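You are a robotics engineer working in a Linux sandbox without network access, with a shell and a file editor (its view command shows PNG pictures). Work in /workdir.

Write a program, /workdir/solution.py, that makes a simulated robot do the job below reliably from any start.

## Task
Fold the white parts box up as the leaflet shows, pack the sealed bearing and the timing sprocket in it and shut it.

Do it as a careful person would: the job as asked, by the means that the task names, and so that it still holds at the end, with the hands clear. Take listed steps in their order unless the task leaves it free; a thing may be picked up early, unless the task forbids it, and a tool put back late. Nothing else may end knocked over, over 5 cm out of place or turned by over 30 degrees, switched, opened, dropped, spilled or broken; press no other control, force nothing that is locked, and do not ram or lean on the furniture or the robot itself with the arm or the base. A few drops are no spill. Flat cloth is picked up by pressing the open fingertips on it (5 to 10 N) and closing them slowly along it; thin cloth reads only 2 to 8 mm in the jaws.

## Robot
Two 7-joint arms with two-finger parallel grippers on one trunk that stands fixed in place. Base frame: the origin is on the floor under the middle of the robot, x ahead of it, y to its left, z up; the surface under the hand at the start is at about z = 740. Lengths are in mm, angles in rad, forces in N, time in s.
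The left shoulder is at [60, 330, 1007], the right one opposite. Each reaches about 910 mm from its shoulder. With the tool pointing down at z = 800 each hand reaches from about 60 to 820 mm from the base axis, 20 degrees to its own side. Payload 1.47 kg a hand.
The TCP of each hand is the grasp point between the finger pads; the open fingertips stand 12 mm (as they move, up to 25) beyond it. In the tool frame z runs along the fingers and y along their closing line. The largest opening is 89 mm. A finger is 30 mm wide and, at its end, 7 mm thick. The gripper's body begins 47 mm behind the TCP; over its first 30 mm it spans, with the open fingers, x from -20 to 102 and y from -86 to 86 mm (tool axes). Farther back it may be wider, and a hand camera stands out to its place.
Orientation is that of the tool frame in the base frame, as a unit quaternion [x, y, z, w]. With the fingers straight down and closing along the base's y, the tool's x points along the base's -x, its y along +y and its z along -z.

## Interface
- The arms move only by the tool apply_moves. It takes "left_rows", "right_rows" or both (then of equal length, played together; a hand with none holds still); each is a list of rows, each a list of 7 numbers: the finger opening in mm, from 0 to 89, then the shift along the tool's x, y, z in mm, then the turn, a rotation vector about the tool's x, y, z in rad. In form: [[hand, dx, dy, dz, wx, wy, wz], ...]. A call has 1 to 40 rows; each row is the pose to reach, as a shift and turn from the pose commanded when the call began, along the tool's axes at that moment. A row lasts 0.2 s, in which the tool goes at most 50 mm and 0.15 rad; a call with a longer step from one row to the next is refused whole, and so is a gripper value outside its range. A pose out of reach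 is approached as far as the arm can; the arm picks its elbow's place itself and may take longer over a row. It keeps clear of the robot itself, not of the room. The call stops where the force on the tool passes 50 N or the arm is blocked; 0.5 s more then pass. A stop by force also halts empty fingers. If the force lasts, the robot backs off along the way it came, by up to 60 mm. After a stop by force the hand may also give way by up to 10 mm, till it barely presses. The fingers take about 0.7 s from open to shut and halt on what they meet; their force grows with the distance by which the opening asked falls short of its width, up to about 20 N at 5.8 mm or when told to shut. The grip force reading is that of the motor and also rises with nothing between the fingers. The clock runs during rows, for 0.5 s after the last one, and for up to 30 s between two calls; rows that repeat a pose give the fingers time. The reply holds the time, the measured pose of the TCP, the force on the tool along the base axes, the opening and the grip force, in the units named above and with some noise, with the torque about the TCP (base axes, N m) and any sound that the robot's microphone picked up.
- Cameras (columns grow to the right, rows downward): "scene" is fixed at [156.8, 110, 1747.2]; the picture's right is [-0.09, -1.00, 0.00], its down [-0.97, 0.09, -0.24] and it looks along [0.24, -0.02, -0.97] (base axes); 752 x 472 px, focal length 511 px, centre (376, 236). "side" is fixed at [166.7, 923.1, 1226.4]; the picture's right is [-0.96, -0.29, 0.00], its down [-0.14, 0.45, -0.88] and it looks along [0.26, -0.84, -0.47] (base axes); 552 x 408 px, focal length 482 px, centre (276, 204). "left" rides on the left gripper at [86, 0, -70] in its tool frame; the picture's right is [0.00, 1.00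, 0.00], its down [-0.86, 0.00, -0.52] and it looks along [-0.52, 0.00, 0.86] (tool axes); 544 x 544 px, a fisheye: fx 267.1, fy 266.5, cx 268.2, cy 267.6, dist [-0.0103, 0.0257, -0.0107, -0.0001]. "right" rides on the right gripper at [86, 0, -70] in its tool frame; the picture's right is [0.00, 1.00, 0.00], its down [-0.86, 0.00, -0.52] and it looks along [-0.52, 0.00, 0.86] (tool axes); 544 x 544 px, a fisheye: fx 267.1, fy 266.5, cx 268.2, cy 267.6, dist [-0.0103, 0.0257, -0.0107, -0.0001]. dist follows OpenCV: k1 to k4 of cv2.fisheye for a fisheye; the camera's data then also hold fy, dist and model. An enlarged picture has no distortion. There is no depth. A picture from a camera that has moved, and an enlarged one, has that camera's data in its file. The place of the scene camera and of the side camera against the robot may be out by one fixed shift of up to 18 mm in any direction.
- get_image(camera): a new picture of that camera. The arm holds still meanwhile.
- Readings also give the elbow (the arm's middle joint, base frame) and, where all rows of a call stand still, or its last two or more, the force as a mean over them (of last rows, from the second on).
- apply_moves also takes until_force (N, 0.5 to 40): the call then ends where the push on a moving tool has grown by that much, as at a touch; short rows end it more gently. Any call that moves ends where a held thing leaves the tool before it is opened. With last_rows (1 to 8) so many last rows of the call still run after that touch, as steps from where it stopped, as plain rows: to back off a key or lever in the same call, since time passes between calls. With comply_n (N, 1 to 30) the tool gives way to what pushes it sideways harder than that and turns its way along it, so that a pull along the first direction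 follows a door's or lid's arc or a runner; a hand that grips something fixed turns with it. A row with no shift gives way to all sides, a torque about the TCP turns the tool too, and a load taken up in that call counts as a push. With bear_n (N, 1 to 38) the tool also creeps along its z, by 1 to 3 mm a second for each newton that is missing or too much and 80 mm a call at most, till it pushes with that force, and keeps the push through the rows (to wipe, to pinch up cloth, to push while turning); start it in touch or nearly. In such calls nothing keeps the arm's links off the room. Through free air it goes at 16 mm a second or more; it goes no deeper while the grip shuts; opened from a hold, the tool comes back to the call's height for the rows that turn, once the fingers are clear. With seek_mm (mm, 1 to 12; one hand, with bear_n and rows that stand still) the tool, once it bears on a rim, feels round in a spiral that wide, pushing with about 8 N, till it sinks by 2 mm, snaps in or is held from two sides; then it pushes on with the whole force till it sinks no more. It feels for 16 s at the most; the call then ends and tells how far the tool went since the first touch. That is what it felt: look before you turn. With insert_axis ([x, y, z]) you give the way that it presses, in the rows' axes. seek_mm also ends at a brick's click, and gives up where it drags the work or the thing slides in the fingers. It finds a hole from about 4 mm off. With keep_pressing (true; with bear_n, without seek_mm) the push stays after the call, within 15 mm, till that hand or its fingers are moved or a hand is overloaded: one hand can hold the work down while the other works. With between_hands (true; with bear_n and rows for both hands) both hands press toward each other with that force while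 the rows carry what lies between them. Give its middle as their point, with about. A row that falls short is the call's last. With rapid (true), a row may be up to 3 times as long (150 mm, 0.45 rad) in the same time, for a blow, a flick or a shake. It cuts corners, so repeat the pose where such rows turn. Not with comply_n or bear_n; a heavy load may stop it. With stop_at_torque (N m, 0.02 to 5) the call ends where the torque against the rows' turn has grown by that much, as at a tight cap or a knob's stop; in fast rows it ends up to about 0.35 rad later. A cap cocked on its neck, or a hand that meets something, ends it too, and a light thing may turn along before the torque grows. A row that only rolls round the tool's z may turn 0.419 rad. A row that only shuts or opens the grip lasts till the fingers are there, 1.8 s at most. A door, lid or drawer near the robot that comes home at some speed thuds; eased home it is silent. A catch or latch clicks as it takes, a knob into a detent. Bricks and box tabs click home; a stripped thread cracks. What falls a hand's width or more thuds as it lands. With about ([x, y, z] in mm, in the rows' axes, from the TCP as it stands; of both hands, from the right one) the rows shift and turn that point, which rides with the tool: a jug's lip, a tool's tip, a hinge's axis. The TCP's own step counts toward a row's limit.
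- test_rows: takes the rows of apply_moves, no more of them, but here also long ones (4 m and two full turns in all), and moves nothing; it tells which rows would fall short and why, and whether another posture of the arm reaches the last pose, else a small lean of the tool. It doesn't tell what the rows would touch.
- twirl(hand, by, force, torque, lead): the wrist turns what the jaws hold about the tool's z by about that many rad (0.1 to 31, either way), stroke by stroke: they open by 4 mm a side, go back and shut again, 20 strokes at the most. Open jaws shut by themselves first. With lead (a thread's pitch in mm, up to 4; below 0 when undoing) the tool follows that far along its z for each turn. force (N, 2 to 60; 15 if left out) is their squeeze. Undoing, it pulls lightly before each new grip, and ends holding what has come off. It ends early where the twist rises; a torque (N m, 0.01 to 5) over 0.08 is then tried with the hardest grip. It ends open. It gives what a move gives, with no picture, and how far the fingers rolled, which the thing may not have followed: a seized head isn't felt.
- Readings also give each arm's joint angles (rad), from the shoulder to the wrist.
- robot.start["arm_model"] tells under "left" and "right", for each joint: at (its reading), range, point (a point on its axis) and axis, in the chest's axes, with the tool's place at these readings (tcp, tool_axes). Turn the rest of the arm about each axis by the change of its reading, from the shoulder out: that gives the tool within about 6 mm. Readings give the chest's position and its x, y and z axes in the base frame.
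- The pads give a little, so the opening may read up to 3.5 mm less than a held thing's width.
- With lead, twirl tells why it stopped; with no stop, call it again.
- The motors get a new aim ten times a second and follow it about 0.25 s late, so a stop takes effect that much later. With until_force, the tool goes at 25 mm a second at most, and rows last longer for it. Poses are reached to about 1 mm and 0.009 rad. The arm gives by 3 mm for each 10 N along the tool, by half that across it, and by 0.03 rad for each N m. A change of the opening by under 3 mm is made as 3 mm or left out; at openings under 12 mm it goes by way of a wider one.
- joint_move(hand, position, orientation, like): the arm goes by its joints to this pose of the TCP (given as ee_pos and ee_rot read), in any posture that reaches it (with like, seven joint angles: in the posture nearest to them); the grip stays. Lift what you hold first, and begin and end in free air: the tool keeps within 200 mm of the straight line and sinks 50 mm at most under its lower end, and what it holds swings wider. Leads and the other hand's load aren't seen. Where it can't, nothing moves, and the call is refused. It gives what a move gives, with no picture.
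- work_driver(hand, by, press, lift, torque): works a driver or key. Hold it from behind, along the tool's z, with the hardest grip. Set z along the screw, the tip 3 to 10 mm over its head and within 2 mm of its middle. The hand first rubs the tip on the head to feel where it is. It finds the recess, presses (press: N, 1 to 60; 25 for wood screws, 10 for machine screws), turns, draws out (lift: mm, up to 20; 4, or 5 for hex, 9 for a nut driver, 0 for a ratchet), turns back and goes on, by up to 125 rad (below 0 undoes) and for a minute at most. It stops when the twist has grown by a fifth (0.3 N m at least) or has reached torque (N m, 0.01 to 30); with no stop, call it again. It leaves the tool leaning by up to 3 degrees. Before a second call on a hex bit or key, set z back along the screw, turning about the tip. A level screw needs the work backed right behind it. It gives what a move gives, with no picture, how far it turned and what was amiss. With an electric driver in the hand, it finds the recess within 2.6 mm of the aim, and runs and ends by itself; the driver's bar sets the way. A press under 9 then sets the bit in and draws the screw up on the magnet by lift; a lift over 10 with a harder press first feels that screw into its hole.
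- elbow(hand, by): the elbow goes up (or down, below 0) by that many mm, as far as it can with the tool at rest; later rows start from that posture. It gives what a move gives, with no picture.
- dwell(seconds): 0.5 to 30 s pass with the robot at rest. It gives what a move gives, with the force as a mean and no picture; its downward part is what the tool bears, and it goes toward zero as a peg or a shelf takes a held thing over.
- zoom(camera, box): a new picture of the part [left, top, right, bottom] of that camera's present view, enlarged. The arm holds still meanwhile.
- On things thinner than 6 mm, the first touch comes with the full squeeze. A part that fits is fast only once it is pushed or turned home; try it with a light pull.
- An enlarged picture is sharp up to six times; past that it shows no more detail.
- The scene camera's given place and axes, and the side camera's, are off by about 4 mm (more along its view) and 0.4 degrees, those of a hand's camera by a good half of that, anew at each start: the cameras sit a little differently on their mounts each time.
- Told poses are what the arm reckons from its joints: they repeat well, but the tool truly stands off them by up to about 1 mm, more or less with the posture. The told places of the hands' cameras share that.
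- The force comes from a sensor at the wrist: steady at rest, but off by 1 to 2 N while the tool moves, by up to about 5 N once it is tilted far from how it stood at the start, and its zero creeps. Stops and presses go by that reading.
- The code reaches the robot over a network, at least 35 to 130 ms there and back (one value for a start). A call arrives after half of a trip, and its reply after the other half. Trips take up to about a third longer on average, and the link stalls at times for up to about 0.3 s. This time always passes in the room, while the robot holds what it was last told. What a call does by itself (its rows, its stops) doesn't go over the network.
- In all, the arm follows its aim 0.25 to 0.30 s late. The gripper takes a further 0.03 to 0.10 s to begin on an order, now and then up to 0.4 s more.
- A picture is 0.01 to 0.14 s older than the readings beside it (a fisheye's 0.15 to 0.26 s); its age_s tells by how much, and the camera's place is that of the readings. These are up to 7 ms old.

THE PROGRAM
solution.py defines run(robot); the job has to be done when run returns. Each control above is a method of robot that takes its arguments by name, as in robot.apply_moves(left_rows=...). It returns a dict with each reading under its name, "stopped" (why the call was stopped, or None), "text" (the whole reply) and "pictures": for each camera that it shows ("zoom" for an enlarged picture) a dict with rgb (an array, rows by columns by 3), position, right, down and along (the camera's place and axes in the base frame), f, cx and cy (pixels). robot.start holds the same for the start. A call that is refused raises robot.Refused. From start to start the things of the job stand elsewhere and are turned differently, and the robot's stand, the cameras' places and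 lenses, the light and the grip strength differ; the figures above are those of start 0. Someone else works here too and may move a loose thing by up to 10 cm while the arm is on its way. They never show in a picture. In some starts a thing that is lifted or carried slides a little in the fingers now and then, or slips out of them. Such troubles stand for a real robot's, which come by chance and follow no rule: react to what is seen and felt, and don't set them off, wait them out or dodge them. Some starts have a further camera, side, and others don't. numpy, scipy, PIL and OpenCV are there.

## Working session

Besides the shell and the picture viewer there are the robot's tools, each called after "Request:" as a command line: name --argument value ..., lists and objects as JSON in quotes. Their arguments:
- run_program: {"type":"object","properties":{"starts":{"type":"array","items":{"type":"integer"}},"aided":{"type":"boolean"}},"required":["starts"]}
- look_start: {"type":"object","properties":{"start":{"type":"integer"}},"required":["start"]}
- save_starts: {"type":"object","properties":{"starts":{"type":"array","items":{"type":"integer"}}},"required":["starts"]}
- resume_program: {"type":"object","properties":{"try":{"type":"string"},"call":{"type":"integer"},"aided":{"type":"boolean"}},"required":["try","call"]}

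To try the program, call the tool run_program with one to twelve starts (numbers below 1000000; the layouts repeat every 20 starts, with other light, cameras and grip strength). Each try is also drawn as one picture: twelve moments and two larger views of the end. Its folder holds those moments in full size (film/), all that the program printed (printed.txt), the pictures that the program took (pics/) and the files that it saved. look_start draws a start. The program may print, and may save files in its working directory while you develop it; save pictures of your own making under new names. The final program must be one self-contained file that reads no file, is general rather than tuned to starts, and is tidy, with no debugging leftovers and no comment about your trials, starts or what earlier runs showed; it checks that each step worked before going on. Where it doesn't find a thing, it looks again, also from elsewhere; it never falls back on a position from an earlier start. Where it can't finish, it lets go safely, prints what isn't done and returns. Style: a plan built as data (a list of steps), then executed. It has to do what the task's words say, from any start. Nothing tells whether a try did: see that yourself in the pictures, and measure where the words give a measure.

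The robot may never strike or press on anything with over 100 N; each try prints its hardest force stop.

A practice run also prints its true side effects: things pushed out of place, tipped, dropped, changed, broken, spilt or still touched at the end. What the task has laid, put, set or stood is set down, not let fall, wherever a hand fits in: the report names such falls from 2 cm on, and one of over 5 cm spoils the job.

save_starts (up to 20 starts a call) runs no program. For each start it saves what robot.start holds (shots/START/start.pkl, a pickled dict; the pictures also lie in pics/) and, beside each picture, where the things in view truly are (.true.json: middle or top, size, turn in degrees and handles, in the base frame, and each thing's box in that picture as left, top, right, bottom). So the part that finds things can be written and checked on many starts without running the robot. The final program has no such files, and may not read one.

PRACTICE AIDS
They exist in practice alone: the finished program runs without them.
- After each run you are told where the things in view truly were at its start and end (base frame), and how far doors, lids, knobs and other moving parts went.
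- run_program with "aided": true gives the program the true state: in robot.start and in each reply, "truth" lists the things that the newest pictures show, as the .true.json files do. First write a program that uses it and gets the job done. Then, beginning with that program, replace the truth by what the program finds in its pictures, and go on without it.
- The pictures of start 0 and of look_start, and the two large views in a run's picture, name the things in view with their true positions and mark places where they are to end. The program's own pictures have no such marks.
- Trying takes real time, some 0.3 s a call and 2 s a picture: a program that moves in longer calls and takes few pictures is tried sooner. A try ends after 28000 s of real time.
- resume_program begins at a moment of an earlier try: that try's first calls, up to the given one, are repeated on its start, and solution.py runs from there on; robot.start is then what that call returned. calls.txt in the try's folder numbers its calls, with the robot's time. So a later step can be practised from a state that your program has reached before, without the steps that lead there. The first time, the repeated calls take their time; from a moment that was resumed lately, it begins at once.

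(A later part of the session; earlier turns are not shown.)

Request:
run_program --starts '[130,131,132,133,134,135,136,137,138,139]' --aided false

```text
start 130: the program ran to its end; ended at 1179 s after 634 calls; force stops 0; side effects: none; picture: runs/096_start130/film.png
truly, at the start (base frame, mm): white parts box middle [578.0, -23.0, 741.0], turned 21.0 degrees; sealed bearing middle [474.0, -251.0, 749.0], turned -131.0 degrees; white parts box inside top [577.0, -21.0, 743.0], turned 21.0 degrees; timing sprocket middle [670.0, -269.0, 750.0], turned -104.0 degrees; white parts box left back ear middle [432.0, 47.0, 741.0], turned to 0.0 degrees (shut 90.0, open 0.0); white parts box left front ear middle [515.0, -172.0, 741.0], turned to -0.0 degrees (shut 90.0, open 0.0); white parts box left lid wing middle [400.0, 158.0, 741.0], turned to 0.0 degrees (shut 90.0, open 0.0); white parts box left side middle [473.0, -63.0, 741.0], turned to 0.0 degrees (shut 90.0, open 0.0); white parts box back wall middle [536.0, 87.0, 741.0], turned to -0.0 degrees (shut 90.0, open 0.0); white parts box inner wall middle [640.0, -186.0, 741.0], turned to 0.0 degrees (shut 90.0, open 0.0); white parts box lid middle [496.0, 192.0, 741.0], turned to 0.0 degrees (shut 90.0, open 0.0); white parts box wall top middle [630.0, -159.0, 741.0], turned to -0.0 degrees (shut 90.0, open 0.0); white parts box front wall middle [620.0, -132.0, 741.0], turned to -0.0 degrees (shut 90.0, open 0.0); white parts box lid flap middle [458.0, 292.0, 741.0], turned to 0.0 degrees (shut 90.0, open 0.0); white parts box right back ear middle [641.0, 126.0, 741.0], turned to 0.0 degrees (shut 90.0, open 0.0); white parts box right lid wing middle [590.0, 231.0, 741.0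], turned to 0.0 degrees (shut 90.0, open 0.0)
truly, at the end (base frame, mm): white parts box middle [482.0, -94.0, 741.0], turned 1.0 degrees; sealed bearing middle [447.0, -94.0, 752.0], turned -114.0 degrees; white parts box inside top [482.0, -93.0, 743.0], turned 1.0 degrees; timing sprocket middle [516.0, -93.0, 753.0], turned -89.0 degrees; white parts box wall top middle [484.0, -183.0, 792.0], turned to 91.0 degrees (shut 90.0, open 0.0); white parts box left front ear middle [426.0, -183.0, 767.0], turned to 89.6 degrees (shut 90.0, open 0.0); white parts box front wall middle [484.0, -186.0, 767.0], turned to 89.4 degrees (shut 90.0, open 0.0); white parts box lid flap middle [483.0, -174.0, 768.0], turned to 86.4 degrees (shut 90.0, open 0.0); white parts box inner wall middle [483.0, -179.0, 767.0], turned to 88.2 degrees (shut 90.0, open 0.0); white parts box lid middle [482.0, -87.0, 791.0], turned to 93.4 degrees (shut 90.0, open 0.0); white parts box left lid wing middle [402.0, -91.0, 771.0], turned to 96.1 degrees (shut 90.0, open 0.0); white parts box left side middle [396.0, -95.0, 767.0], turned to 89.6 degrees (shut 90.0, open 0.0); white parts box right front ear middle [541.0, -182.0, 767.0], turned to 89.6 degrees (shut 90.0, open 0.0); white parts box right lid wing middle [561.0, -89.0, 771.0], turned to 98.0 degrees (shut 90.0, open 0.0); white parts box right side middle [569.0, -93.0, 767.0], turned to 89.4 degrees (shut 90.0, open 0.0); white parts box left back ear middle [423.0, -7.0, 767.0], turned to 89.4 degrees (shut 90.0, open 0.0)
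truly, parts that move: white parts box left back ear turns from 90 (shut) to 0 (open) degrees: 0 at the start, -26.5 to 170.8 on the way, 89.4 at the end; white parts box left front ear turns from 90 (shut) to 0 (open) degrees: -0 at the start, -26.6 to 170.7 on the way, 89.6 at the end; white parts box left lid wing turns from 90 (shut) to 0 (open) degrees: 0 at the start, 0 to 169.3 on the way, 96.1 at the end; white parts box left side turns from 90 (shut) to 0 (open) degrees: 0 at the start, 0 to 145.7 on the way, 89.6 at the end; white parts box back wall turns from 90 (shut) to 0 (open) degrees: -0 at the start, -0.1 to 89.3 on the way, 87.6 at the end; white parts box inner wall turns from 90 (shut) to 0 (open) degrees: 0 at the start, 0 to 108.2 on the way, 88.2 at the end; white parts box lid turns from 90 (shut) to 0 (open) degrees: 0 at the start, -1.7 to 93.4 on the way, 93.4 at the end; white parts box wall top turns from 90 (shut) to 0 (open) degrees: -0 at the start, -0 to 98 on the way, 91 at the end
The box is folded, packed and shut.

start 131: the program ran to its end; ended at 1195 s after 662 calls; force stops 0; side effects: none; picture: runs/096_start131/film.png
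truly, at the start (base frame, mm): white parts box middle [494.0, 223.0, 741.0], turned 9.0 degrees; sealed bearing middle [436.0, -96.0, 749.0], turned 75.0 degrees; white parts box inside top [493.0, 224.0, 743.0], turned 9.0 degrees; timing sprocket middle [531.0, -137.0, 750.0], turned -98.0 degrees; white parts box left side middle [383.0, 206.0, 741.0], turned to 0.0 degrees (shut 90.0, open 0.0); white parts box left back ear middle [365.0, 321.0, 741.0], turned to 0.0 degrees (shut 90.0, open 0.0); white parts box back wall middle [476.0, 339.0, 741.0], turned to -0.0 degrees (shut 90.0, open 0.0); white parts box inner wall middle [520.0, 50.0, 741.0], turned to 0.0 degrees (shut 90.0, open 0.0); white parts box left front ear middle [401.0, 90.0, 741.0], turned to -0.0 degrees (shut 90.0, open 0.0); white parts box wall top middle [516.0, 78.0, 741.0], turned to -0.0 degrees (shut 90.0, open 0.0); white parts box front wall middle [512.0, 107.0, 741.0], turned to -0.0 degrees (shut 90.0, open 0.0); white parts box left lid wing middle [357.0, 437.0, 741.0], turned to 0.0 degrees (shut 90.0, open 0.0); white parts box lid middle [458.0, 449.0, 741.0], turned to 0.0 degrees (shut 90.0, open 0.0); white parts box right side middle [604.0, 240.0, 741.0], turned to 0.0 degrees (shut 90.0, open 0.0); white parts box right back ear middle [586.0, 355.0, 741.0], turned to 0.0 degrees (shut 90.0, open 0.0); white parts box right front ear middle [622.0, 124.0, 741.0], turned to -0.0 degrees (shut 90.0, open 0.0)
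truly, at the end (base frame, mm): white parts box middle [480.0, -96.0, 741.0], turned 0.0 degrees; sealed bearing middle [444.0, -96.0, 752.0], turned 145.0 degrees; white parts box inside top [480.0, -94.0, 743.0], turned 0.0 degrees; timing sprocket middle [513.0, -96.0, 753.0], turned -89.0 degrees; white parts box wall top middle [480.0, -184.0, 793.0], turned to 89.6 degrees (shut 90.0, open 0.0); white parts box left front ear middle [422.0, -184.0, 767.0], turned to 89.6 degrees (shut 90.0, open 0.0); white parts box lid flap middle [480.0, -176.0, 770.0], turned to 86.7 degrees (shut 90.0, open 0.0); white parts box front wall middle [480.0, -187.0, 767.0], turned to 89.4 degrees (shut 90.0, open 0.0); white parts box inner wall middle [480.0, -180.0, 767.0], turned to 89.6 degrees (shut 90.0, open 0.0); white parts box lid middle [480.0, -89.0, 792.0], turned to 93.0 degrees (shut 90.0, open 0.0); white parts box left lid wing middle [400.0, -92.0, 772.0], turned to 96.1 degrees (shut 90.0, open 0.0); white parts box left side middle [393.0, -96.0, 767.0], turned to 89.5 degrees (shut 90.0, open 0.0); white parts box right front ear middle [537.0, -184.0, 767.0], turned to 89.6 degrees (shut 90.0, open 0.0); white parts box right lid wing middle [559.0, -92.0, 772.0], turned to 97.7 degrees (shut 90.0, open 0.0); white parts box right side middle [566.0, -95.0, 767.0], turned to 89.4 degrees (shut 90.0, open 0.0); white parts box left back ear middle [421.0, -7.0, 767.0], turned to 89.4 degrees (shut 90.0, open 0.0)
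truly, parts that move: white parts box left side turns from 90 (shut) to 0 (open) degrees: 0 at the start, 0 to 145.1 on the way, 89.5 at the end; white parts box left back ear turns from 90 (shut) to 0 (open) degrees: 0 at the start, -24.9 to 171.1 on the way, 89.4 at the end; white parts box back wall turns from 90 (shut) to 0 (open) degrees: -0 at the start, -0.1 to 89.4 on the way, 87.6 at the end; white parts box inner wall turns from 90 (shut) to 0 (open) degrees: 0 at the start, 0 to 108.6 on the way, 89.6 at the end; white parts box left front ear turns from 90 (shut) to 0 (open) degrees: -0 at the start, -24.9 to 170.6 on the way, 89.6 at the end; white parts box wall top turns from 90 (shut) to 0 (open) degrees: -0 at the start, -0 to 98.4 on the way, 89.6 at the end; white parts box front wall turns from 90 (shut) to 0 (open) degrees: -0 at the start, -0 to 90.6 on the way, 89.4 at the end; white parts box left lid wing turns from 90 (shut) to 0 (open) degrees: 0 at the start, 0 to 169.5 on the way, 96.1 at the end
The box is folded, packed and shut.

start 132: the program ran to its end; ended at 1174 s after 674 calls; force stops 0; side effects: none; picture: runs/096_start132/film.png
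truly, at the start (base frame, mm): white parts box middle [514.0, 125.0, 741.0], turned -18.0 degrees; sealed bearing middle [635.0, -197.0, 749.0], turned -134.0 degrees; white parts box inside top [514.0, 126.0, 743.0], turned -18.0 degrees; timing sprocket middle [471.0, -218.0, 750.0], turned 19.0 degrees; white parts box left side middle [407.0, 160.0, 741.0], turned to 0.0 degrees (shut 90.0, open 0.0); white parts box left back ear middle [444.0, 271.0, 741.0], turned to 0.0 degrees (shut 90.0, open 0.0); white parts box left front ear middle [370.0, 48.0, 741.0], turned to -0.0 degrees (shut 90.0, open 0.0); white parts box back wall middle [550.0, 236.0, 741.0], turned to -0.0 degrees (shut 90.0, open 0.0); white parts box front wall middle [477.0, 13.0, 741.0], turned to -0.0 degrees (shut 90.0, open 0.0); white parts box inner wall middle [459.0, -41.0, 741.0], turned to 0.0 degrees (shut 90.0, open 0.0); white parts box wall top middle [468.0, -14.0, 741.0], turned to -0.0 degrees (shut 90.0, open 0.0); white parts box right side middle [620.0, 89.0, 741.0], turned to 0.0 degrees (shut 90.0, open 0.0); white parts box right back ear middle [657.0, 200.0, 741.0], turned to 0.0 degrees (shut 90.0, open 0.0); white parts box right front ear middle [583.0, -22.0, 741.0], turned to -0.0 degrees (shut 90.0, open 0.0); white parts box left lid wing middle [490.0, 377.0, 741.0], turned to 0.0 degrees (shut 90.0, open 0.0); white parts box lid middle [586.0, 342.0, 741.0], turned to 0.0 degrees (shut 90.0, open 0.0)
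truly, at the end (base frame, mm): white parts box middle [512.0, -91.0, 741.0], turned 0.0 degrees; sealed bearing middle [478.0, -92.0, 752.0], turned -110.0 degrees; white parts box inside top [512.0, -90.0, 743.0], turned 0.0 degrees; timing sprocket middle [547.0, -92.0, 753.0], turned 75.0 degrees; white parts box wall top middle [512.0, -180.0, 792.0], turned to 90.9 degrees (shut 90.0, open 0.0); white parts box left front ear middle [455.0, -180.0, 767.0], turned to 89.6 degrees (shut 90.0, open 0.0); white parts box front wall middle [512.0, -183.0, 767.0], turned to 89.4 degrees (shut 90.0, open 0.0); white parts box lid flap middle [512.0, -172.0, 769.0], turned to 86.6 degrees (shut 90.0, open 0.0); white parts box inner wall middle [512.0, -176.0, 767.0], turned to 88.3 degrees (shut 90.0, open 0.0); white parts box lid middle [512.0, -84.0, 791.0], turned to 93.1 degrees (shut 90.0, open 0.0); white parts box left lid wing middle [433.0, -88.0, 772.0], turned to 97.1 degrees (shut 90.0, open 0.0); white parts box left side middle [425.0, -92.0, 767.0], turned to 89.5 degrees (shut 90.0, open 0.0); white parts box right front ear middle [570.0, -180.0, 767.0], turned to 89.6 degrees (shut 90.0, open 0.0); white parts box right lid wing middle [591.0, -87.0, 772.0], turned to 97.6 degrees (shut 90.0, open 0.0); white parts box right side middle [599.0, -91.0, 767.0], turned to 89.5 degrees (shut 90.0, open 0.0); white parts box left back ear middle [454.0, -3.0, 767.0], turned to 89.4 degrees (shut 90.0, open 0.0)
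truly, parts that move: white parts box left side turns from 90 (shut) to 0 (open) degrees: 0 at the start, 0 to 144.1 on the way, 89.5 at the end; white parts box left back ear turns from 90 (shut) to 0 (open) degrees: 0 at the start, -22.2 to 171.5 on the way, 89.4 at the end; white parts box left front ear turns from 90 (shut) to 0 (open) degrees: -0 at the start, -22.2 to 170 on the way, 89.6 at the end; white parts box back wall turns from 90 (shut) to 0 (open) degrees: -0 at the start, -0.1 to 89.5 on the way, 87.6 at the end; white parts box front wall turns from 90 (shut) to 0 (open) degrees: -0 at the start, -0 to 90.7 on the way, 89.4 at the end; white parts box inner wall turns from 90 (shut) to 0 (open) degrees: 0 at the start, 0 to 107.5 on the way, 88.3 at the end; white parts box wall top turns from 90 (shut) to 0 (open) degrees: -0 at the start, -0 to 98 on the way, 90.9 at the end; white parts box right side turns from 90 (shut) to 0 (open) degrees: 0 at the start, 0 to 144 on the way, 89.5 at the end
The box is folded, packed and shut.

start 133: the program ran to its end; ended at 1144 s after 626 calls; force stops 0; side effects: none; picture: runs/096_start133/film.png
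truly, at the start (base frame, mm): white parts box middle [535.0, 61.0, 741.0], turned -21.0 degrees; sealed bearing middle [541.0, -216.0, 749.0], turned -160.0 degrees; white parts box inside top [536.0, 63.0, 743.0], turned -21.0 degrees; timing sprocket middle [730.0, -181.0, 750.0], turned -112.0 degrees; white parts box left back ear middle [471.0, 210.0, 741.0], turned to 0.0 degrees (shut 90.0, open 0.0); white parts box back wall middle [576.0, 171.0, 741.0], turned to -0.0 degrees (shut 90.0, open 0.0); white parts box left lid wing middle [522.0, 315.0, 741.0], turned to 0.0 degrees (shut 90.0, open 0.0); white parts box left side middle [430.0, 101.0, 741.0], turned to 0.0 degrees (shut 90.0, open 0.0); white parts box lid middle [616.0, 276.0, 741.0], turned to 0.0 degrees (shut 90.0, open 0.0); white parts box inner wall middle [473.0, -102.0, 741.0], turned to 0.0 degrees (shut 90.0, open 0.0); white parts box right back ear middle [681.0, 131.0, 741.0], turned to 0.0 degrees (shut 90.0, open 0.0); white parts box wall top middle [483.0, -76.0, 741.0], turned to -0.0 degrees (shut 90.0, open 0.0); white parts box right lid wing middle [713.0, 243.0, 741.0], turned to 0.0 degrees (shut 90.0, open 0.0); white parts box front wall middle [494.0, -49.0, 741.0], turned to -0.0 degrees (shut 90.0, open 0.0); white parts box lid flap middle [654.0, 376.0, 741.0], turned to 0.0 degrees (shut 90.0, open 0.0); white parts box right side middle [640.0, 22.0, 741.0], turned to 0.0 degrees (shut 90.0, open 0.0)
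truly, at the end (base frame, mm): white parts box middle [516.0, -95.0, 741.0], turned -1.0 degrees; sealed bearing middle [465.0, -83.0, 752.0], turned -110.0 degrees; white parts box inside top [516.0, -93.0, 743.0], turned -1.0 degrees; timing sprocket middle [550.0, -97.0, 753.0], turned -179.0 degrees; white parts box wall top middle [514.0, -183.0, 792.0], turned to 90.6 degrees (shut 90.0, open 0.0); white parts box left front ear middle [457.0, -182.0, 767.0], turned to 89.6 degrees (shut 90.0, open 0.0); white parts box front wall middle [514.0, -186.0, 767.0], turned to 89.4 degrees (shut 90.0, open 0.0); white parts box lid flap middle [514.0, -175.0, 769.0], turned to 86.4 degrees (shut 90.0, open 0.0); white parts box inner wall middle [514.0, -179.0, 767.0], turned to 88.6 degrees (shut 90.0, open 0.0); white parts box lid middle [516.0, -88.0, 791.0], turned to 93.3 degrees (shut 90.0, open 0.0); white parts box left lid wing middle [435.0, -89.0, 771.0], turned to 94.7 degrees (shut 90.0, open 0.0); white parts box left side middle [429.0, -93.0, 767.0], turned to 89.4 degrees (shut 90.0, open 0.0); white parts box right front ear middle [572.0, -184.0, 767.0], turned to 89.6 degrees (shut 90.0, open 0.0); white parts box right lid wing middle [595.0, -92.0, 771.0], turned to 97.7 degrees (shut 90.0, open 0.0); white parts box right side middle [602.0, -96.0, 767.0], turned to 89.4 degrees (shut 90.0, open 0.0); white parts box left back ear middle [459.0, -5.0, 767.0], turned to 89.4 degrees (shut 90.0, open 0.0)
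truly, parts that move: white parts box left back ear turns from 90 (shut) to 0 (open) degrees: 0 at the start, -23 to 170 on the way, 89.4 at the end; white parts box back wall turns from 90 (shut) to 0 (open) degrees: -0 at the start, -0.1 to 89.8 on the way, 87.6 at the end; white parts box left lid wing turns from 90 (shut) to 0 (open) degrees: 0 at the start, 0 to 170.8 on the way, 94.7 at the end; white parts box left side turns from 90 (shut) to 0 (open) degrees: 0 at the start, 0 to 144.4 on the way, 89.4 at the end; white parts box lid turns from 90 (shut) to 0 (open) degrees: 0 at the start, -1.7 to 93.3 on the way, 93.3 at the end; white parts box inner wall turns from 90 (shut) to 0 (open) degrees: 0 at the start, 0 to 107.9 on the way, 88.6 at the end; white parts box right back ear turns from 90 (shut) to 0 (open) degrees: 0 at the start, -20.1 to 171.1 on the way, 89.4 at the end; white parts box wall top turns from 90 (shut) to 0 (open) degrees: -0 at the start, -0 to 97.5 on the way, 90.6 at the end
The box is folded, packed and shut.

start 134: the program ran to its end; ended at 1171 s after 662 calls; force stops 0; side effects: none; picture: runs/096_start134/film.png
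truly, at the start (base frame, mm): white parts box middle [386.0, 69.0, 741.0], turned 8.0 degrees; sealed bearing middle [290.0, -230.0, 749.0], turned -171.0 degrees; white parts box inside top [386.0, 71.0, 743.0], turned 8.0 degrees; timing sprocket middle [499.0, -281.0, 750.0], turned 106.0 degrees; leaflet middle [644.0, 175.0, 873.0], turned -91.0 degrees; white parts box right back ear middle [481.0, 201.0, 741.0], turned to 0.0 degrees (shut 90.0, open 0.0); white parts box right side middle [497.0, 85.0, 741.0], turned to 0.0 degrees (shut 90.0, open 0.0); white parts box back wall middle [370.0, 186.0, 741.0], turned to -0.0 degrees (shut 90.0, open 0.0); white parts box inner wall middle [410.0, -103.0, 741.0], turned to 0.0 degrees (shut 90.0, open 0.0); white parts box right lid wing middle [455.0, 314.0, 741.0], turned to 0.0 degrees (shut 90.0, open 0.0); white parts box lid middle [354.0, 297.0, 741.0], turned to 0.0 degrees (shut 90.0, open 0.0); white parts box left back ear middle [259.0, 170.0, 741.0], turned to 0.0 degrees (shut 90.0, open 0.0); white parts box left side middle [275.0, 54.0, 741.0], turned to 0.0 degrees (shut 90.0, open 0.0); white parts box right front ear middle [513.0, -31.0, 741.0], turned to -0.0 degrees (shut 90.0, open 0.0); white parts box front wall middle [402.0, -47.0, 741.0], turned to -0.0 degrees (shut 90.0, open 0.0); white parts box wall top middle [406.0, -75.0, 741.0], turned to -0.0 degrees (shut 90.0, open 0.0)
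truly, at the end (base frame, mm): white parts box middle [358.0, -95.0, 741.0], turned 1.0 degrees; sealed bearing middle [323.0, -95.0, 752.0], turned -161.0 degrees; white parts box inside top [358.0, -94.0, 743.0], turned 1.0 degrees; timing sprocket middle [391.0, -93.0, 753.0], turned 143.0 degrees; white parts box wall top middle [360.0, -184.0, 793.0], turned to 88.8 degrees (shut 90.0, open 0.0); white parts box front wall middle [360.0, -187.0, 767.0], turned to 89.4 degrees (shut 90.0, open 0.0); white parts box lid flap middle [360.0, -175.0, 769.0], turned to 86.5 degrees (shut 90.0, open 0.0); white parts box inner wall middle [360.0, -180.0, 768.0], turned to 90.4 degrees (shut 90.0, open 0.0); white parts box left front ear middle [303.0, -185.0, 767.0], turned to 89.6 degrees (shut 90.0, open 0.0); white parts box right front ear middle [418.0, -182.0, 767.0], turned to 89.6 degrees (shut 90.0, open 0.0); white parts box lid middle [358.0, -88.0, 791.0], turned to 93.3 degrees (shut 90.0, open 0.0); white parts box left lid wing middle [278.0, -93.0, 771.0], turned to 96.5 degrees (shut 90.0, open 0.0); white parts box left side middle [271.0, -97.0, 767.0], turned to 89.4 degrees (shut 90.0, open 0.0); white parts box right lid wing middle [437.0, -89.0, 771.0], turned to 97.5 degrees (shut 90.0, open 0.0); white parts box right side middle [445.0, -93.0, 767.0], turned to 89.4 degrees (shut 90.0, open 0.0); white parts box left back ear middle [298.0, -8.0, 767.0], turned to 89.5 degrees (shut 90.0, open 0.0)
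truly, parts that move: white parts box right back ear turns from 90 (shut) to 0 (open) degrees: 0 at the start, -21.9 to 170.8 on the way, 89.5 at the end; white parts box right side turns from 90 (shut) to 0 (open) degrees: 0 at the start, 0 to 144.1 on the way, 89.4 at the end; white parts box back wall turns from 90 (shut) to 0 (open) degrees: -0 at the start, -0.1 to 89.4 on the way, 87.6 at the end; white parts box inner wall turns from 90 (shut) to 0 (open) degrees: 0 at the start, 0 to 110.5 on the way, 90.4 at the end; white parts box right lid wing turns from 90 (shut) to 0 (open) degrees: 0 at the start, 0 to 172 on the way, 97.5 at the end; white parts box lid turns from 90 (shut) to 0 (open) degrees: 0 at the start, -1.8 to 93.3 on the way, 93.3 at the end; white parts box left back ear turns from 90 (shut) to 0 (open) degrees: 0 at the start, -25 to 170.1 on the way, 89.5 at the end; white parts box left side turns from 90 (shut) to 0 (open) degrees: 0 at the start, 0 to 145.2 on the way, 89.4 at the end
The box is folded, packed and shut.

start 135: the program ran to its end; ended at 969 s after 577 calls; force stops 0; side effects: none; picture: runs/096_start135/film.png
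truly, at the start (base frame, mm): white parts box middle [406.0, 133.0, 741.0], turned -5.0 degrees; sealed bearing middle [494.0, -111.0, 749.0], turned -134.0 degrees; white parts box inside top [407.0, 134.0, 743.0], turned -5.0 degrees; timing sprocket middle [576.0, -114.0, 750.0], turned 164.0 degrees; white parts box right side middle [518.0, 123.0, 741.0], turned to 0.0 degrees (shut 90.0, open 0.0); white parts box back wall middle [417.0, 250.0, 741.0], turned to -0.0 degrees (shut 90.0, open 0.0); white parts box right back ear middle [528.0, 239.0, 741.0], turned to 0.0 degrees (shut 90.0, open 0.0); white parts box front wall middle [396.0, 16.0, 741.0], turned to -0.0 degrees (shut 90.0, open 0.0); white parts box left side middle [295.0, 143.0, 741.0], turned to 0.0 degrees (shut 90.0, open 0.0); white parts box right front ear middle [507.0, 6.0, 741.0], turned to -0.0 degrees (shut 90.0, open 0.0); white parts box wall top middle [393.0, -13.0, 741.0], turned to -0.0 degrees (shut 90.0, open 0.0); white parts box left back ear middle [305.0, 259.0, 741.0], turned to 0.0 degrees (shut 90.0, open 0.0); white parts box inner wall middle [391.0, -41.0, 741.0], turned to 0.0 degrees (shut 90.0, open 0.0); white parts box left front ear middle [284.0, 26.0, 741.0], turned to -0.0 degrees (shut 90.0, open 0.0); white parts box lid middle [427.0, 361.0, 741.0], turned to 0.0 degrees (shut 90.0, open 0.0); white parts box right lid wing middle [529.0, 355.0, 741.0], turned to 0.0 degrees (shut 90.0, open 0.0)
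truly, at the end (base frame, mm): white parts box middle [433.0, 12.0, 742.0], turned 1.0 degrees; sealed bearing middle [596.0, -216.0, 749.0], turned -134.0 degrees; white parts box inside top [433.0, 14.0, 743.0], turned 1.0 degrees; timing sprocket middle [514.0, -280.0, 750.0], turned 164.0 degrees; white parts box wall top middle [434.0, -76.0, 793.0], turned to 90.5 degrees (shut 90.0, open 0.0); white parts box left front ear middle [377.0, -77.0, 767.0], turned to 89.6 degrees (shut 90.0, open 0.0); white parts box front wall middle [434.0, -80.0, 767.0], turned to 89.4 degrees (shut 90.0, open 0.0); white parts box inner wall middle [434.0, -72.0, 767.0], turned to 88.7 degrees (shut 90.0, open 0.0); white parts box lid flap middle [429.0, 349.0, 742.0], turned to 0.0 degrees (shut 90.0, open 0.0); white parts box right front ear middle [492.0, -75.0, 767.0], turned to 89.6 degrees (shut 90.0, open 0.0); white parts box left lid wing middle [328.0, 244.0, 742.0], turned to 0.0 degrees (shut 90.0, open 0.0); white parts box left side middle [346.0, 11.0, 767.0], turned to 89.4 degrees (shut 90.0, open 0.0); white parts box lid middle [430.0, 241.0, 741.0], turned to 0.0 degrees (shut 90.0, open 0.0); white parts box right side middle [520.0, 13.0, 767.0], turned to 89.3 degrees (shut 90.0, open 0.0); white parts box right lid wing middle [532.0, 246.0, 742.0], turned to 0.0 degrees (shut 90.0, open 0.0); white parts box left back ear middle [374.0, 100.0, 767.0], turned to 89.3 degrees (shut 90.0, open 0.0)
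truly, parts that move: white parts box right side turns from 90 (shut) to 0 (open) degrees: 0 at the start, 0 to 144.1 on the way, 89.3 at the end; white parts box back wall turns from 90 (shut) to 0 (open) degrees: -0 at the start, -0.1 to -0 on the way, -0 at the end; white parts box right back ear turns from 90 (shut) to 0 (open) degrees: 0 at the start, -21.9 to 170.6 on the way, 89.1 at the end; white parts box front wall turns from 90 (shut) to 0 (open) degrees: -0 at the start, -0 to 90.7 on the way, 89.4 at the end; white parts box left side turns from 90 (shut) to 0 (open) degrees: 0 at the start, 0 to 144.8 on the way, 89.4 at the end; white parts box right front ear turns from 90 (shut) to 0 (open) degrees: -0 at the start, -21.9 to 171.7 on the way, 89.6 at the end; white parts box wall top turns from 90 (shut) to 0 (open) degrees: -0 at the start, -0 to 98.1 on the way, 90.5 at the end; white parts box left back ear turns from 90 (shut) to 0 (open) degrees: 0 at the start, -24.1 to 170.9 on the way, 89.3 at the end
Could not roll the inner wall down till its tabs click: its check does not hold.
Not done: roll the inner wall down till its tabs click; slide the lid within easy reach; fold the back wall; fold the near wing; fold the far wing; fold the flap; crease the lid; pack the bearing; pack the sprocket; shut the lid

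start 136: the program ran to its end; ended at 1160 s after 669 calls; force stops 0; side effects: none; picture: runs/096_start136/film.png
truly, at the start (base frame, mm): white parts box middle [564.0, 100.0, 741.0], turned -2.0 degrees; sealed bearing middle [410.0, -139.0, 749.0], turned -41.0 degrees; white parts box inside top [564.0, 102.0, 743.0], turned -2.0 degrees; timing sprocket middle [536.0, -243.0, 750.0], turned -106.0 degrees; white parts box left back ear middle [456.0, 220.0, 741.0], turned to 0.0 degrees (shut 90.0, open 0.0); white parts box back wall middle [568.0, 217.0, 741.0], turned to -0.0 degrees (shut 90.0, open 0.0); white parts box left side middle [452.0, 103.0, 741.0], turned to 0.0 degrees (shut 90.0, open 0.0); white parts box left lid wing middle [469.0, 335.0, 741.0], turned to 0.0 degrees (shut 90.0, open 0.0); white parts box lid middle [571.0, 329.0, 741.0], turned to 0.0 degrees (shut 90.0, open 0.0); white parts box right back ear middle [680.0, 213.0, 741.0], turned to 0.0 degrees (shut 90.0, open 0.0); white parts box right side middle [676.0, 96.0, 741.0], turned to 0.0 degrees (shut 90.0, open 0.0); white parts box left front ear middle [449.0, -14.0, 741.0], turned to -0.0 degrees (shut 90.0, open 0.0); white parts box inner wall middle [559.0, -75.0, 741.0], turned to 0.0 degrees (shut 90.0, open 0.0); white parts box right lid wing middle [673.0, 329.0, 741.0], turned to 0.0 degrees (shut 90.0, open 0.0); white parts box front wall middle [561.0, -17.0, 741.0], turned to -0.0 degrees (shut 90.0, open 0.0); white parts box wall top middle [560.0, -46.0, 741.0], turned to -0.0 degrees (shut 90.0, open 0.0)
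truly, at the end (base frame, mm): white parts box middle [482.0, -90.0, 741.0], turned 0.0 degrees; sealed bearing middle [448.0, -90.0, 752.0], turned 13.0 degrees; white parts box inside top [482.0, -89.0, 743.0], turned 0.0 degrees; timing sprocket middle [516.0, -89.0, 753.0], turned -47.0 degrees; white parts box wall top middle [483.0, -179.0, 793.0], turned to 89.3 degrees (shut 90.0, open 0.0); white parts box left front ear middle [425.0, -179.0, 767.0], turned to 89.6 degrees (shut 90.0, open 0.0); white parts box front wall middle [483.0, -182.0, 767.0], turned to 89.4 degrees (shut 90.0, open 0.0); white parts box lid flap middle [483.0, -171.0, 769.0], turned to 86.6 degrees (shut 90.0, open 0.0); white parts box inner wall middle [483.0, -175.0, 767.0], turned to 89.9 degrees (shut 90.0, open 0.0); white parts box lid middle [482.0, -83.0, 791.0], turned to 93.2 degrees (shut 90.0, open 0.0); white parts box left lid wing middle [402.0, -87.0, 771.0], turned to 95.4 degrees (shut 90.0, open 0.0); white parts box left side middle [396.0, -91.0, 767.0], turned to 89.4 degrees (shut 90.0, open 0.0); white parts box right front ear middle [540.0, -178.0, 767.0], turned to 89.6 degrees (shut 90.0, open 0.0); white parts box right lid wing middle [562.0, -86.0, 771.0], turned to 97.4 degrees (shut 90.0, open 0.0); white parts box right side middle [569.0, -90.0, 767.0], turned to 89.4 degrees (shut 90.0, open 0.0); white parts box left back ear middle [424.0, -2.0, 767.0], turned to 89.5 degrees (shut 90.0, open 0.0)
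truly, parts that move: white parts box left back ear turns from 90 (shut) to 0 (open) degrees: 0 at the start, -24.5 to 169.8 on the way, 89.5 at the end; white parts box back wall turns from 90 (shut) to 0 (open) degrees: -0 at the start, -0.1 to 90 on the way, 87.6 at the end; white parts box left side turns from 90 (shut) to 0 (open) degrees: 0 at the start, 0 to 145 on the way, 89.4 at the end; white parts box left lid wing turns from 90 (shut) to 0 (open) degrees: 0 at the start, 0 to 169.2 on the way, 95.4 at the end; white parts box lid turns from 90 (shut) to 0 (open) degrees: 0 at the start, -1.7 to 93.2 on the way, 93.2 at the end; white parts box right back ear turns from 90 (shut) to 0 (open) degrees: 0 at the start, -19.5 to 171.5 on the way, 89.5 at the end; white parts box right side turns from 90 (shut) to 0 (open) degrees: 0 at the start, 0 to 143.2 on the way, 89.4 at the end; white parts box left front ear turns from 90 (shut) to 0 (open) degrees: -0 at the start, -24.6 to 170.6 on the way, 89.6 at the end
The box is folded, packed and shut.

start 137: the program ran to its end; ended at 1248 s after 712 calls; force stops 1, the hardest at 50 N; side effects: none; picture: runs/096_start137/film.png
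truly, at the start (base frame, mm): white parts box middle [504.0, 113.0, 741.0], turned -19.0 degrees; sealed bearing middle [416.0, -100.0, 749.0], turned -39.0 degrees; white parts box inside top [505.0, 115.0, 743.0], turned -19.0 degrees; timing sprocket middle [602.0, -87.0, 750.0], turned -48.0 degrees; white parts box inner wall middle [447.0, -52.0, 741.0], turned to 0.0 degrees (shut 90.0, open 0.0); white parts box left side middle [398.0, 150.0, 741.0], turned to 0.0 degrees (shut 90.0, open 0.0); white parts box wall top middle [456.0, -25.0, 741.0], turned to -0.0 degrees (shut 90.0, open 0.0); white parts box left back ear middle [437.0, 260.0, 741.0], turned to 0.0 degrees (shut 90.0, open 0.0); white parts box front wall middle [466.0, 2.0, 741.0], turned to -0.0 degrees (shut 90.0, open 0.0); white parts box back wall middle [543.0, 224.0, 741.0], turned to -0.0 degrees (shut 90.0, open 0.0); white parts box right front ear middle [571.0, -35.0, 741.0], turned to -0.0 degrees (shut 90.0, open 0.0); white parts box left front ear middle [360.0, 39.0, 741.0], turned to -0.0 degrees (shut 90.0, open 0.0); white parts box right side middle [610.0, 76.0, 741.0], turned to 0.0 degrees (shut 90.0, open 0.0); white parts box left lid wing middle [485.0, 366.0, 741.0], turned to 0.0 degrees (shut 90.0, open 0.0); white parts box right back ear middle [649.0, 186.0, 741.0], turned to 0.0 degrees (shut 90.0, open 0.0); white parts box lid middle [580.0, 329.0, 741.0], turned to 0.0 degrees (shut 90.0, open 0.0)
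truly, at the end (base frame, mm): white parts box middle [482.0, -96.0, 741.0], turned 0.0 degrees; sealed bearing middle [449.0, -95.0, 752.0], turned 30.0 degrees; white parts box inside top [482.0, -94.0, 743.0], turned 0.0 degrees; timing sprocket middle [516.0, -95.0, 753.0], turned -37.0 degrees; white parts box wall top middle [482.0, -184.0, 793.0], turned to 88.9 degrees (shut 90.0, open 0.0); white parts box left front ear middle [424.0, -184.0, 767.0], turned to 89.6 degrees (shut 90.0, open 0.0); white parts box lid flap middle [482.0, -176.0, 770.0], turned to 86.7 degrees (shut 90.0, open 0.0); white parts box front wall middle [482.0, -188.0, 767.0], turned to 89.4 degrees (shut 90.0, open 0.0); white parts box inner wall middle [482.0, -180.0, 768.0], turned to 90.3 degrees (shut 90.0, open 0.0); white parts box lid middle [482.0, -89.0, 792.0], turned to 93.0 degrees (shut 90.0, open 0.0); white parts box left lid wing middle [402.0, -92.0, 772.0], turned to 95.8 degrees (shut 90.0, open 0.0); white parts box left side middle [395.0, -96.0, 767.0], turned to 89.4 degrees (shut 90.0, open 0.0); white parts box right front ear middle [539.0, -184.0, 767.0], turned to 89.6 degrees (shut 90.0, open 0.0); white parts box right lid wing middle [561.0, -92.0, 772.0], turned to 97.6 degrees (shut 90.0, open 0.0); white parts box right side middle [568.0, -95.0, 767.0], turned to 89.4 degrees (shut 90.0, open 0.0); white parts box left back ear middle [423.0, -8.0, 767.0], turned to 89.5 degrees (shut 90.0, open 0.0)
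truly, parts that move: white parts box inner wall turns from 90 (shut) to 0 (open) degrees: 0 at the start, 0 to 110.4 on the way, 90.3 at the end; white parts box left side turns from 90 (shut) to 0 (open) degrees: 0 at the start, 0 to 144.2 on the way, 89.4 at the end; white parts box wall top turns from 90 (shut) to 0 (open) degrees: -0 at the start, -0 to 98.4 on the way, 88.9 at the end; white parts box left back ear turns from 90 (shut) to 0 (open) degrees: 0 at the start, -22.2 to 171.3 on the way, 89.5 at the end; white parts box front wall turns from 90 (shut) to 0 (open) degrees: -0 at the start, -0 to 90.7 on the way, 89.4 at the end; white parts box back wall turns from 90 (shut) to 0 (open) degrees: -0 at the start, -0.1 to 89.2 on the way, 87.6 at the end; white parts box right front ear turns from 90 (shut) to 0 (open) degrees: -0 at the start, -18.6 to 170.6 on the way, 89.6 at the end; white parts box left front ear turns from 90 (shut) to 0 (open) degrees: -0 at the start, -22.3 to 170.4 on the way, 89.6 at the end
The box is folded, packed and shut.

start 138: the program ran to its end; ended at 1195 s after 663 calls; force stops 0; side effects: none; picture: runs/096_start138/film.png
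truly, at the start (base frame, mm): white parts box middle [508.0, 129.0, 741.0], turned -11.0 degrees; sealed bearing middle [589.0, -173.0, 749.0], turned -23.0 degrees; white parts box inside top [508.0, 130.0, 743.0], turned -11.0 degrees; timing sprocket middle [460.0, -121.0, 750.0], turned 37.0 degrees; white parts box back wall middle [531.0, 244.0, 741.0], turned to -0.0 degrees (shut 90.0, open 0.0); white parts box left back ear middle [421.0, 265.0, 741.0], turned to 0.0 degrees (shut 90.0, open 0.0); white parts box left side middle [398.0, 151.0, 741.0], turned to 0.0 degrees (shut 90.0, open 0.0); white parts box lid middle [553.0, 353.0, 741.0], turned to 0.0 degrees (shut 90.0, open 0.0); white parts box left lid wing middle [454.0, 377.0, 741.0], turned to 0.0 degrees (shut 90.0, open 0.0); white parts box right back ear middle [641.0, 221.0, 741.0], turned to 0.0 degrees (shut 90.0, open 0.0); white parts box inner wall middle [473.0, -42.0, 741.0], turned to 0.0 degrees (shut 90.0, open 0.0); white parts box right side middle [618.0, 106.0, 741.0], turned to 0.0 degrees (shut 90.0, open 0.0); white parts box right lid wing middle [654.0, 336.0, 741.0], turned to 0.0 degrees (shut 90.0, open 0.0); white parts box wall top middle [479.0, -15.0, 741.0], turned to -0.0 degrees (shut 90.0, open 0.0); white parts box front wall middle [484.0, 14.0, 741.0], turned to -0.0 degrees (shut 90.0, open 0.0); white parts box left front ear middle [374.0, 36.0, 741.0], turned to -0.0 degrees (shut 90.0, open 0.0)
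truly, at the end (base frame, mm): white parts box middle [483.0, -94.0, 741.0], turned 1.0 degrees; sealed bearing middle [448.0, -94.0, 752.0], turned 0.0 degrees; white parts box inside top [483.0, -93.0, 743.0], turned 1.0 degrees; timing sprocket middle [516.0, -94.0, 753.0], turned 91.0 degrees; white parts box wall top middle [484.0, -183.0, 793.0], turned to 90.5 degrees (shut 90.0, open 0.0); white parts box left front ear middle [426.0, -183.0, 767.0], turned to 89.6 degrees (shut 90.0, open 0.0); white parts box lid flap middle [483.0, -175.0, 769.0], turned to 86.7 degrees (shut 90.0, open 0.0); white parts box front wall middle [484.0, -186.0, 767.0], turned to 89.4 degrees (shut 90.0, open 0.0); white parts box inner wall middle [483.0, -179.0, 767.0], turned to 88.7 degrees (shut 90.0, open 0.0); white parts box lid middle [483.0, -87.0, 791.0], turned to 93.1 degrees (shut 90.0, open 0.0); white parts box left lid wing middle [403.0, -91.0, 772.0], turned to 96.4 degrees (shut 90.0, open 0.0); white parts box left side middle [396.0, -95.0, 767.0], turned to 89.4 degrees (shut 90.0, open 0.0); white parts box right front ear middle [541.0, -182.0, 767.0], turned to 89.6 degrees (shut 90.0, open 0.0); white parts box right lid wing middle [562.0, -90.0, 772.0], turned to 97.7 degrees (shut 90.0, open 0.0); white parts box right side middle [569.0, -94.0, 767.0], turned to 89.4 degrees (shut 90.0, open 0.0); white parts box left back ear middle [424.0, -6.0, 767.0], turned to 89.4 degrees (shut 90.0, open 0.0)
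truly, parts that move: white parts box back wall turns from 90 (shut) to 0 (open) degrees: -0 at the start, -0.1 to 89.4 on the way, 87.6 at the end; white parts box left back ear turns from 90 (shut) to 0 (open) degrees: 0 at the start, -23.5 to 171.2 on the way, 89.4 at the end; white parts box left side turns from 90 (shut) to 0 (open) degrees: 0 at the start, 0 to 144.6 on the way, 89.4 at the end; white parts box lid turns from 90 (shut) to 0 (open) degrees: 0 at the start, -1.7 to 93.1 on the way, 93.1 at the end; white parts box left lid wing turns from 90 (shut) to 0 (open) degrees: 0 at the start, 0 to 170.3 on the way, 96.4 at the end; white parts box right back ear turns from 90 (shut) to 0 (open) degrees: 0 at the start, -19.7 to 170.9 on the way, 89.4 at the end; white parts box inner wall turns from 90 (shut) to 0 (open) degrees: 0 at the start, 0 to 108 on the way, 88.7 at the end; white parts box right side turns from 90 (shut) to 0 (open) degrees: 0 at the start, 0 to 143.3 on the way, 89.4 at the end
The box is folded, packed and shut.

start 139: the program ran to its end; ended at 1095 s after 625 calls; force stops 0; side effects: none; picture: runs/096_start139/film.png
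truly, at the start (base frame, mm): white parts box middle [501.0, 184.0, 741.0], turned 40.0 degrees; sealed bearing middle [444.0, -60.0, 749.0], turned 78.0 degrees; white parts box inside top [500.0, 185.0, 743.0], turned 40.0 degrees; timing sprocket middle [652.0, -184.0, 750.0], turned -47.0 degrees; white parts box left side middle [415.0, 112.0, 741.0], turned to 0.0 degrees (shut 90.0, open 0.0); white parts box left back ear middle [341.0, 202.0, 741.0], turned to 0.0 degrees (shut 90.0, open 0.0); white parts box back wall middle [427.0, 274.0, 741.0], turned to -0.0 degrees (shut 90.0, open 0.0); white parts box right side middle [588.0, 255.0, 741.0], turned to -0.0 degrees (shut 90.0, open 0.0); white parts box right back ear middle [513.0, 345.0, 741.0], turned to 0.0 degrees (shut 90.0, open 0.0); white parts box left front ear middle [490.0, 22.0, 741.0], turned to -0.0 degrees (shut 90.0, open 0.0); white parts box front wall middle [576.0, 94.0, 741.0], turned to -0.0 degrees (shut 90.0, open 0.0); white parts box left lid wing middle [274.0, 298.0, 741.0], turned to 0.0 degrees (shut 90.0, open 0.0); white parts box lid middle [355.0, 361.0, 741.0], turned to -0.0 degrees (shut 90.0, open 0.0); white parts box wall top middle [595.0, 71.0, 741.0], turned to -0.0 degrees (shut 90.0, open 0.0); white parts box inner wall middle [613.0, 49.0, 741.0], turned to -0.0 degrees (shut 90.0, open 0.0); white parts box right lid wing middle [432.0, 428.0, 741.0], turned to 0.0 degrees (shut 90.0, open 0.0)
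truly, at the end (base frame, mm): white parts box middle [483.0, -93.0, 741.0], turned 1.0 degrees; sealed bearing middle [446.0, -95.0, 752.0], turned 134.0 degrees; white parts box inside top [483.0, -92.0, 743.0], turned 1.0 degrees; timing sprocket middle [516.0, -94.0, 753.0], turned -39.0 degrees; white parts box wall top middle [484.0, -182.0, 793.0], turned to 90.4 degrees (shut 90.0, open 0.0); white parts box left front ear middle [427.0, -183.0, 767.0], turned to 89.6 degrees (shut 90.0, open 0.0); white parts box lid flap middle [484.0, -173.0, 769.0], turned to 86.6 degrees (shut 90.0, open 0.0); white parts box front wall middle [484.0, -185.0, 767.0], turned to 89.4 degrees (shut 90.0, open 0.0); white parts box inner wall middle [484.0, -178.0, 767.0], turned to 88.8 degrees (shut 90.0, open 0.0); white parts box lid middle [483.0, -86.0, 791.0], turned to 93.1 degrees (shut 90.0, open 0.0); white parts box left lid wing middle [403.0, -91.0, 772.0], turned to 96.3 degrees (shut 90.0, open 0.0); white parts box left side middle [396.0, -95.0, 767.0], turned to 89.6 degrees (shut 90.0, open 0.0); white parts box right front ear middle [542.0, -181.0, 767.0], turned to 89.6 degrees (shut 90.0, open 0.0); white parts box right lid wing middle [562.0, -88.0, 772.0], turned to 97.4 degrees (shut 90.0, open 0.0); white parts box left back ear middle [423.0, -6.0, 767.0], turned to 89.4 degrees (shut 90.0, open 0.0); white parts box right side middle [570.0, -92.0, 767.0], turned to 89.4 degrees (shut 90.0, open 0.0)
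truly, parts that move: white parts box left side turns from 90 (shut) to 0 (open) degrees: 0 at the start, 0 to 145.4 on the way, 89.6 at the end; white parts box left back ear turns from 90 (shut) to 0 (open) degrees: 0 at the start, -25.6 to 171.5 on the way, 89.4 at the end; white parts box back wall turns from 90 (shut) to 0 (open) degrees: -0 at the start, -0.1 to 90.4 on the way, 87.6 at the end; white parts box right side turns from 90 (shut) to 0 (open) degrees: -0 at the start, -0 to 143.5 on the way, 89.4 at the end; white parts box right back ear turns from 90 (shut) to 0 (open) degrees: 0 at the start, -20.3 to 170 on the way, 89.4 at the end; white parts box left front ear turns from 90 (shut) to 0 (open) degrees: -0 at the start, -25.7 to 169.1 on the way, 89.6 at the end; white parts box front wall turns from 90 (shut) to 0 (open) degrees: -0 at the start, -0 to 90.6 on the way, 89.4 at the end; white parts box left lid wing turns from 90 (shut) to 0 (open) degrees: 0 at the start, 0 to 170.4 on the way, 96.3 at the end
The box is folded, packed and shut.
```

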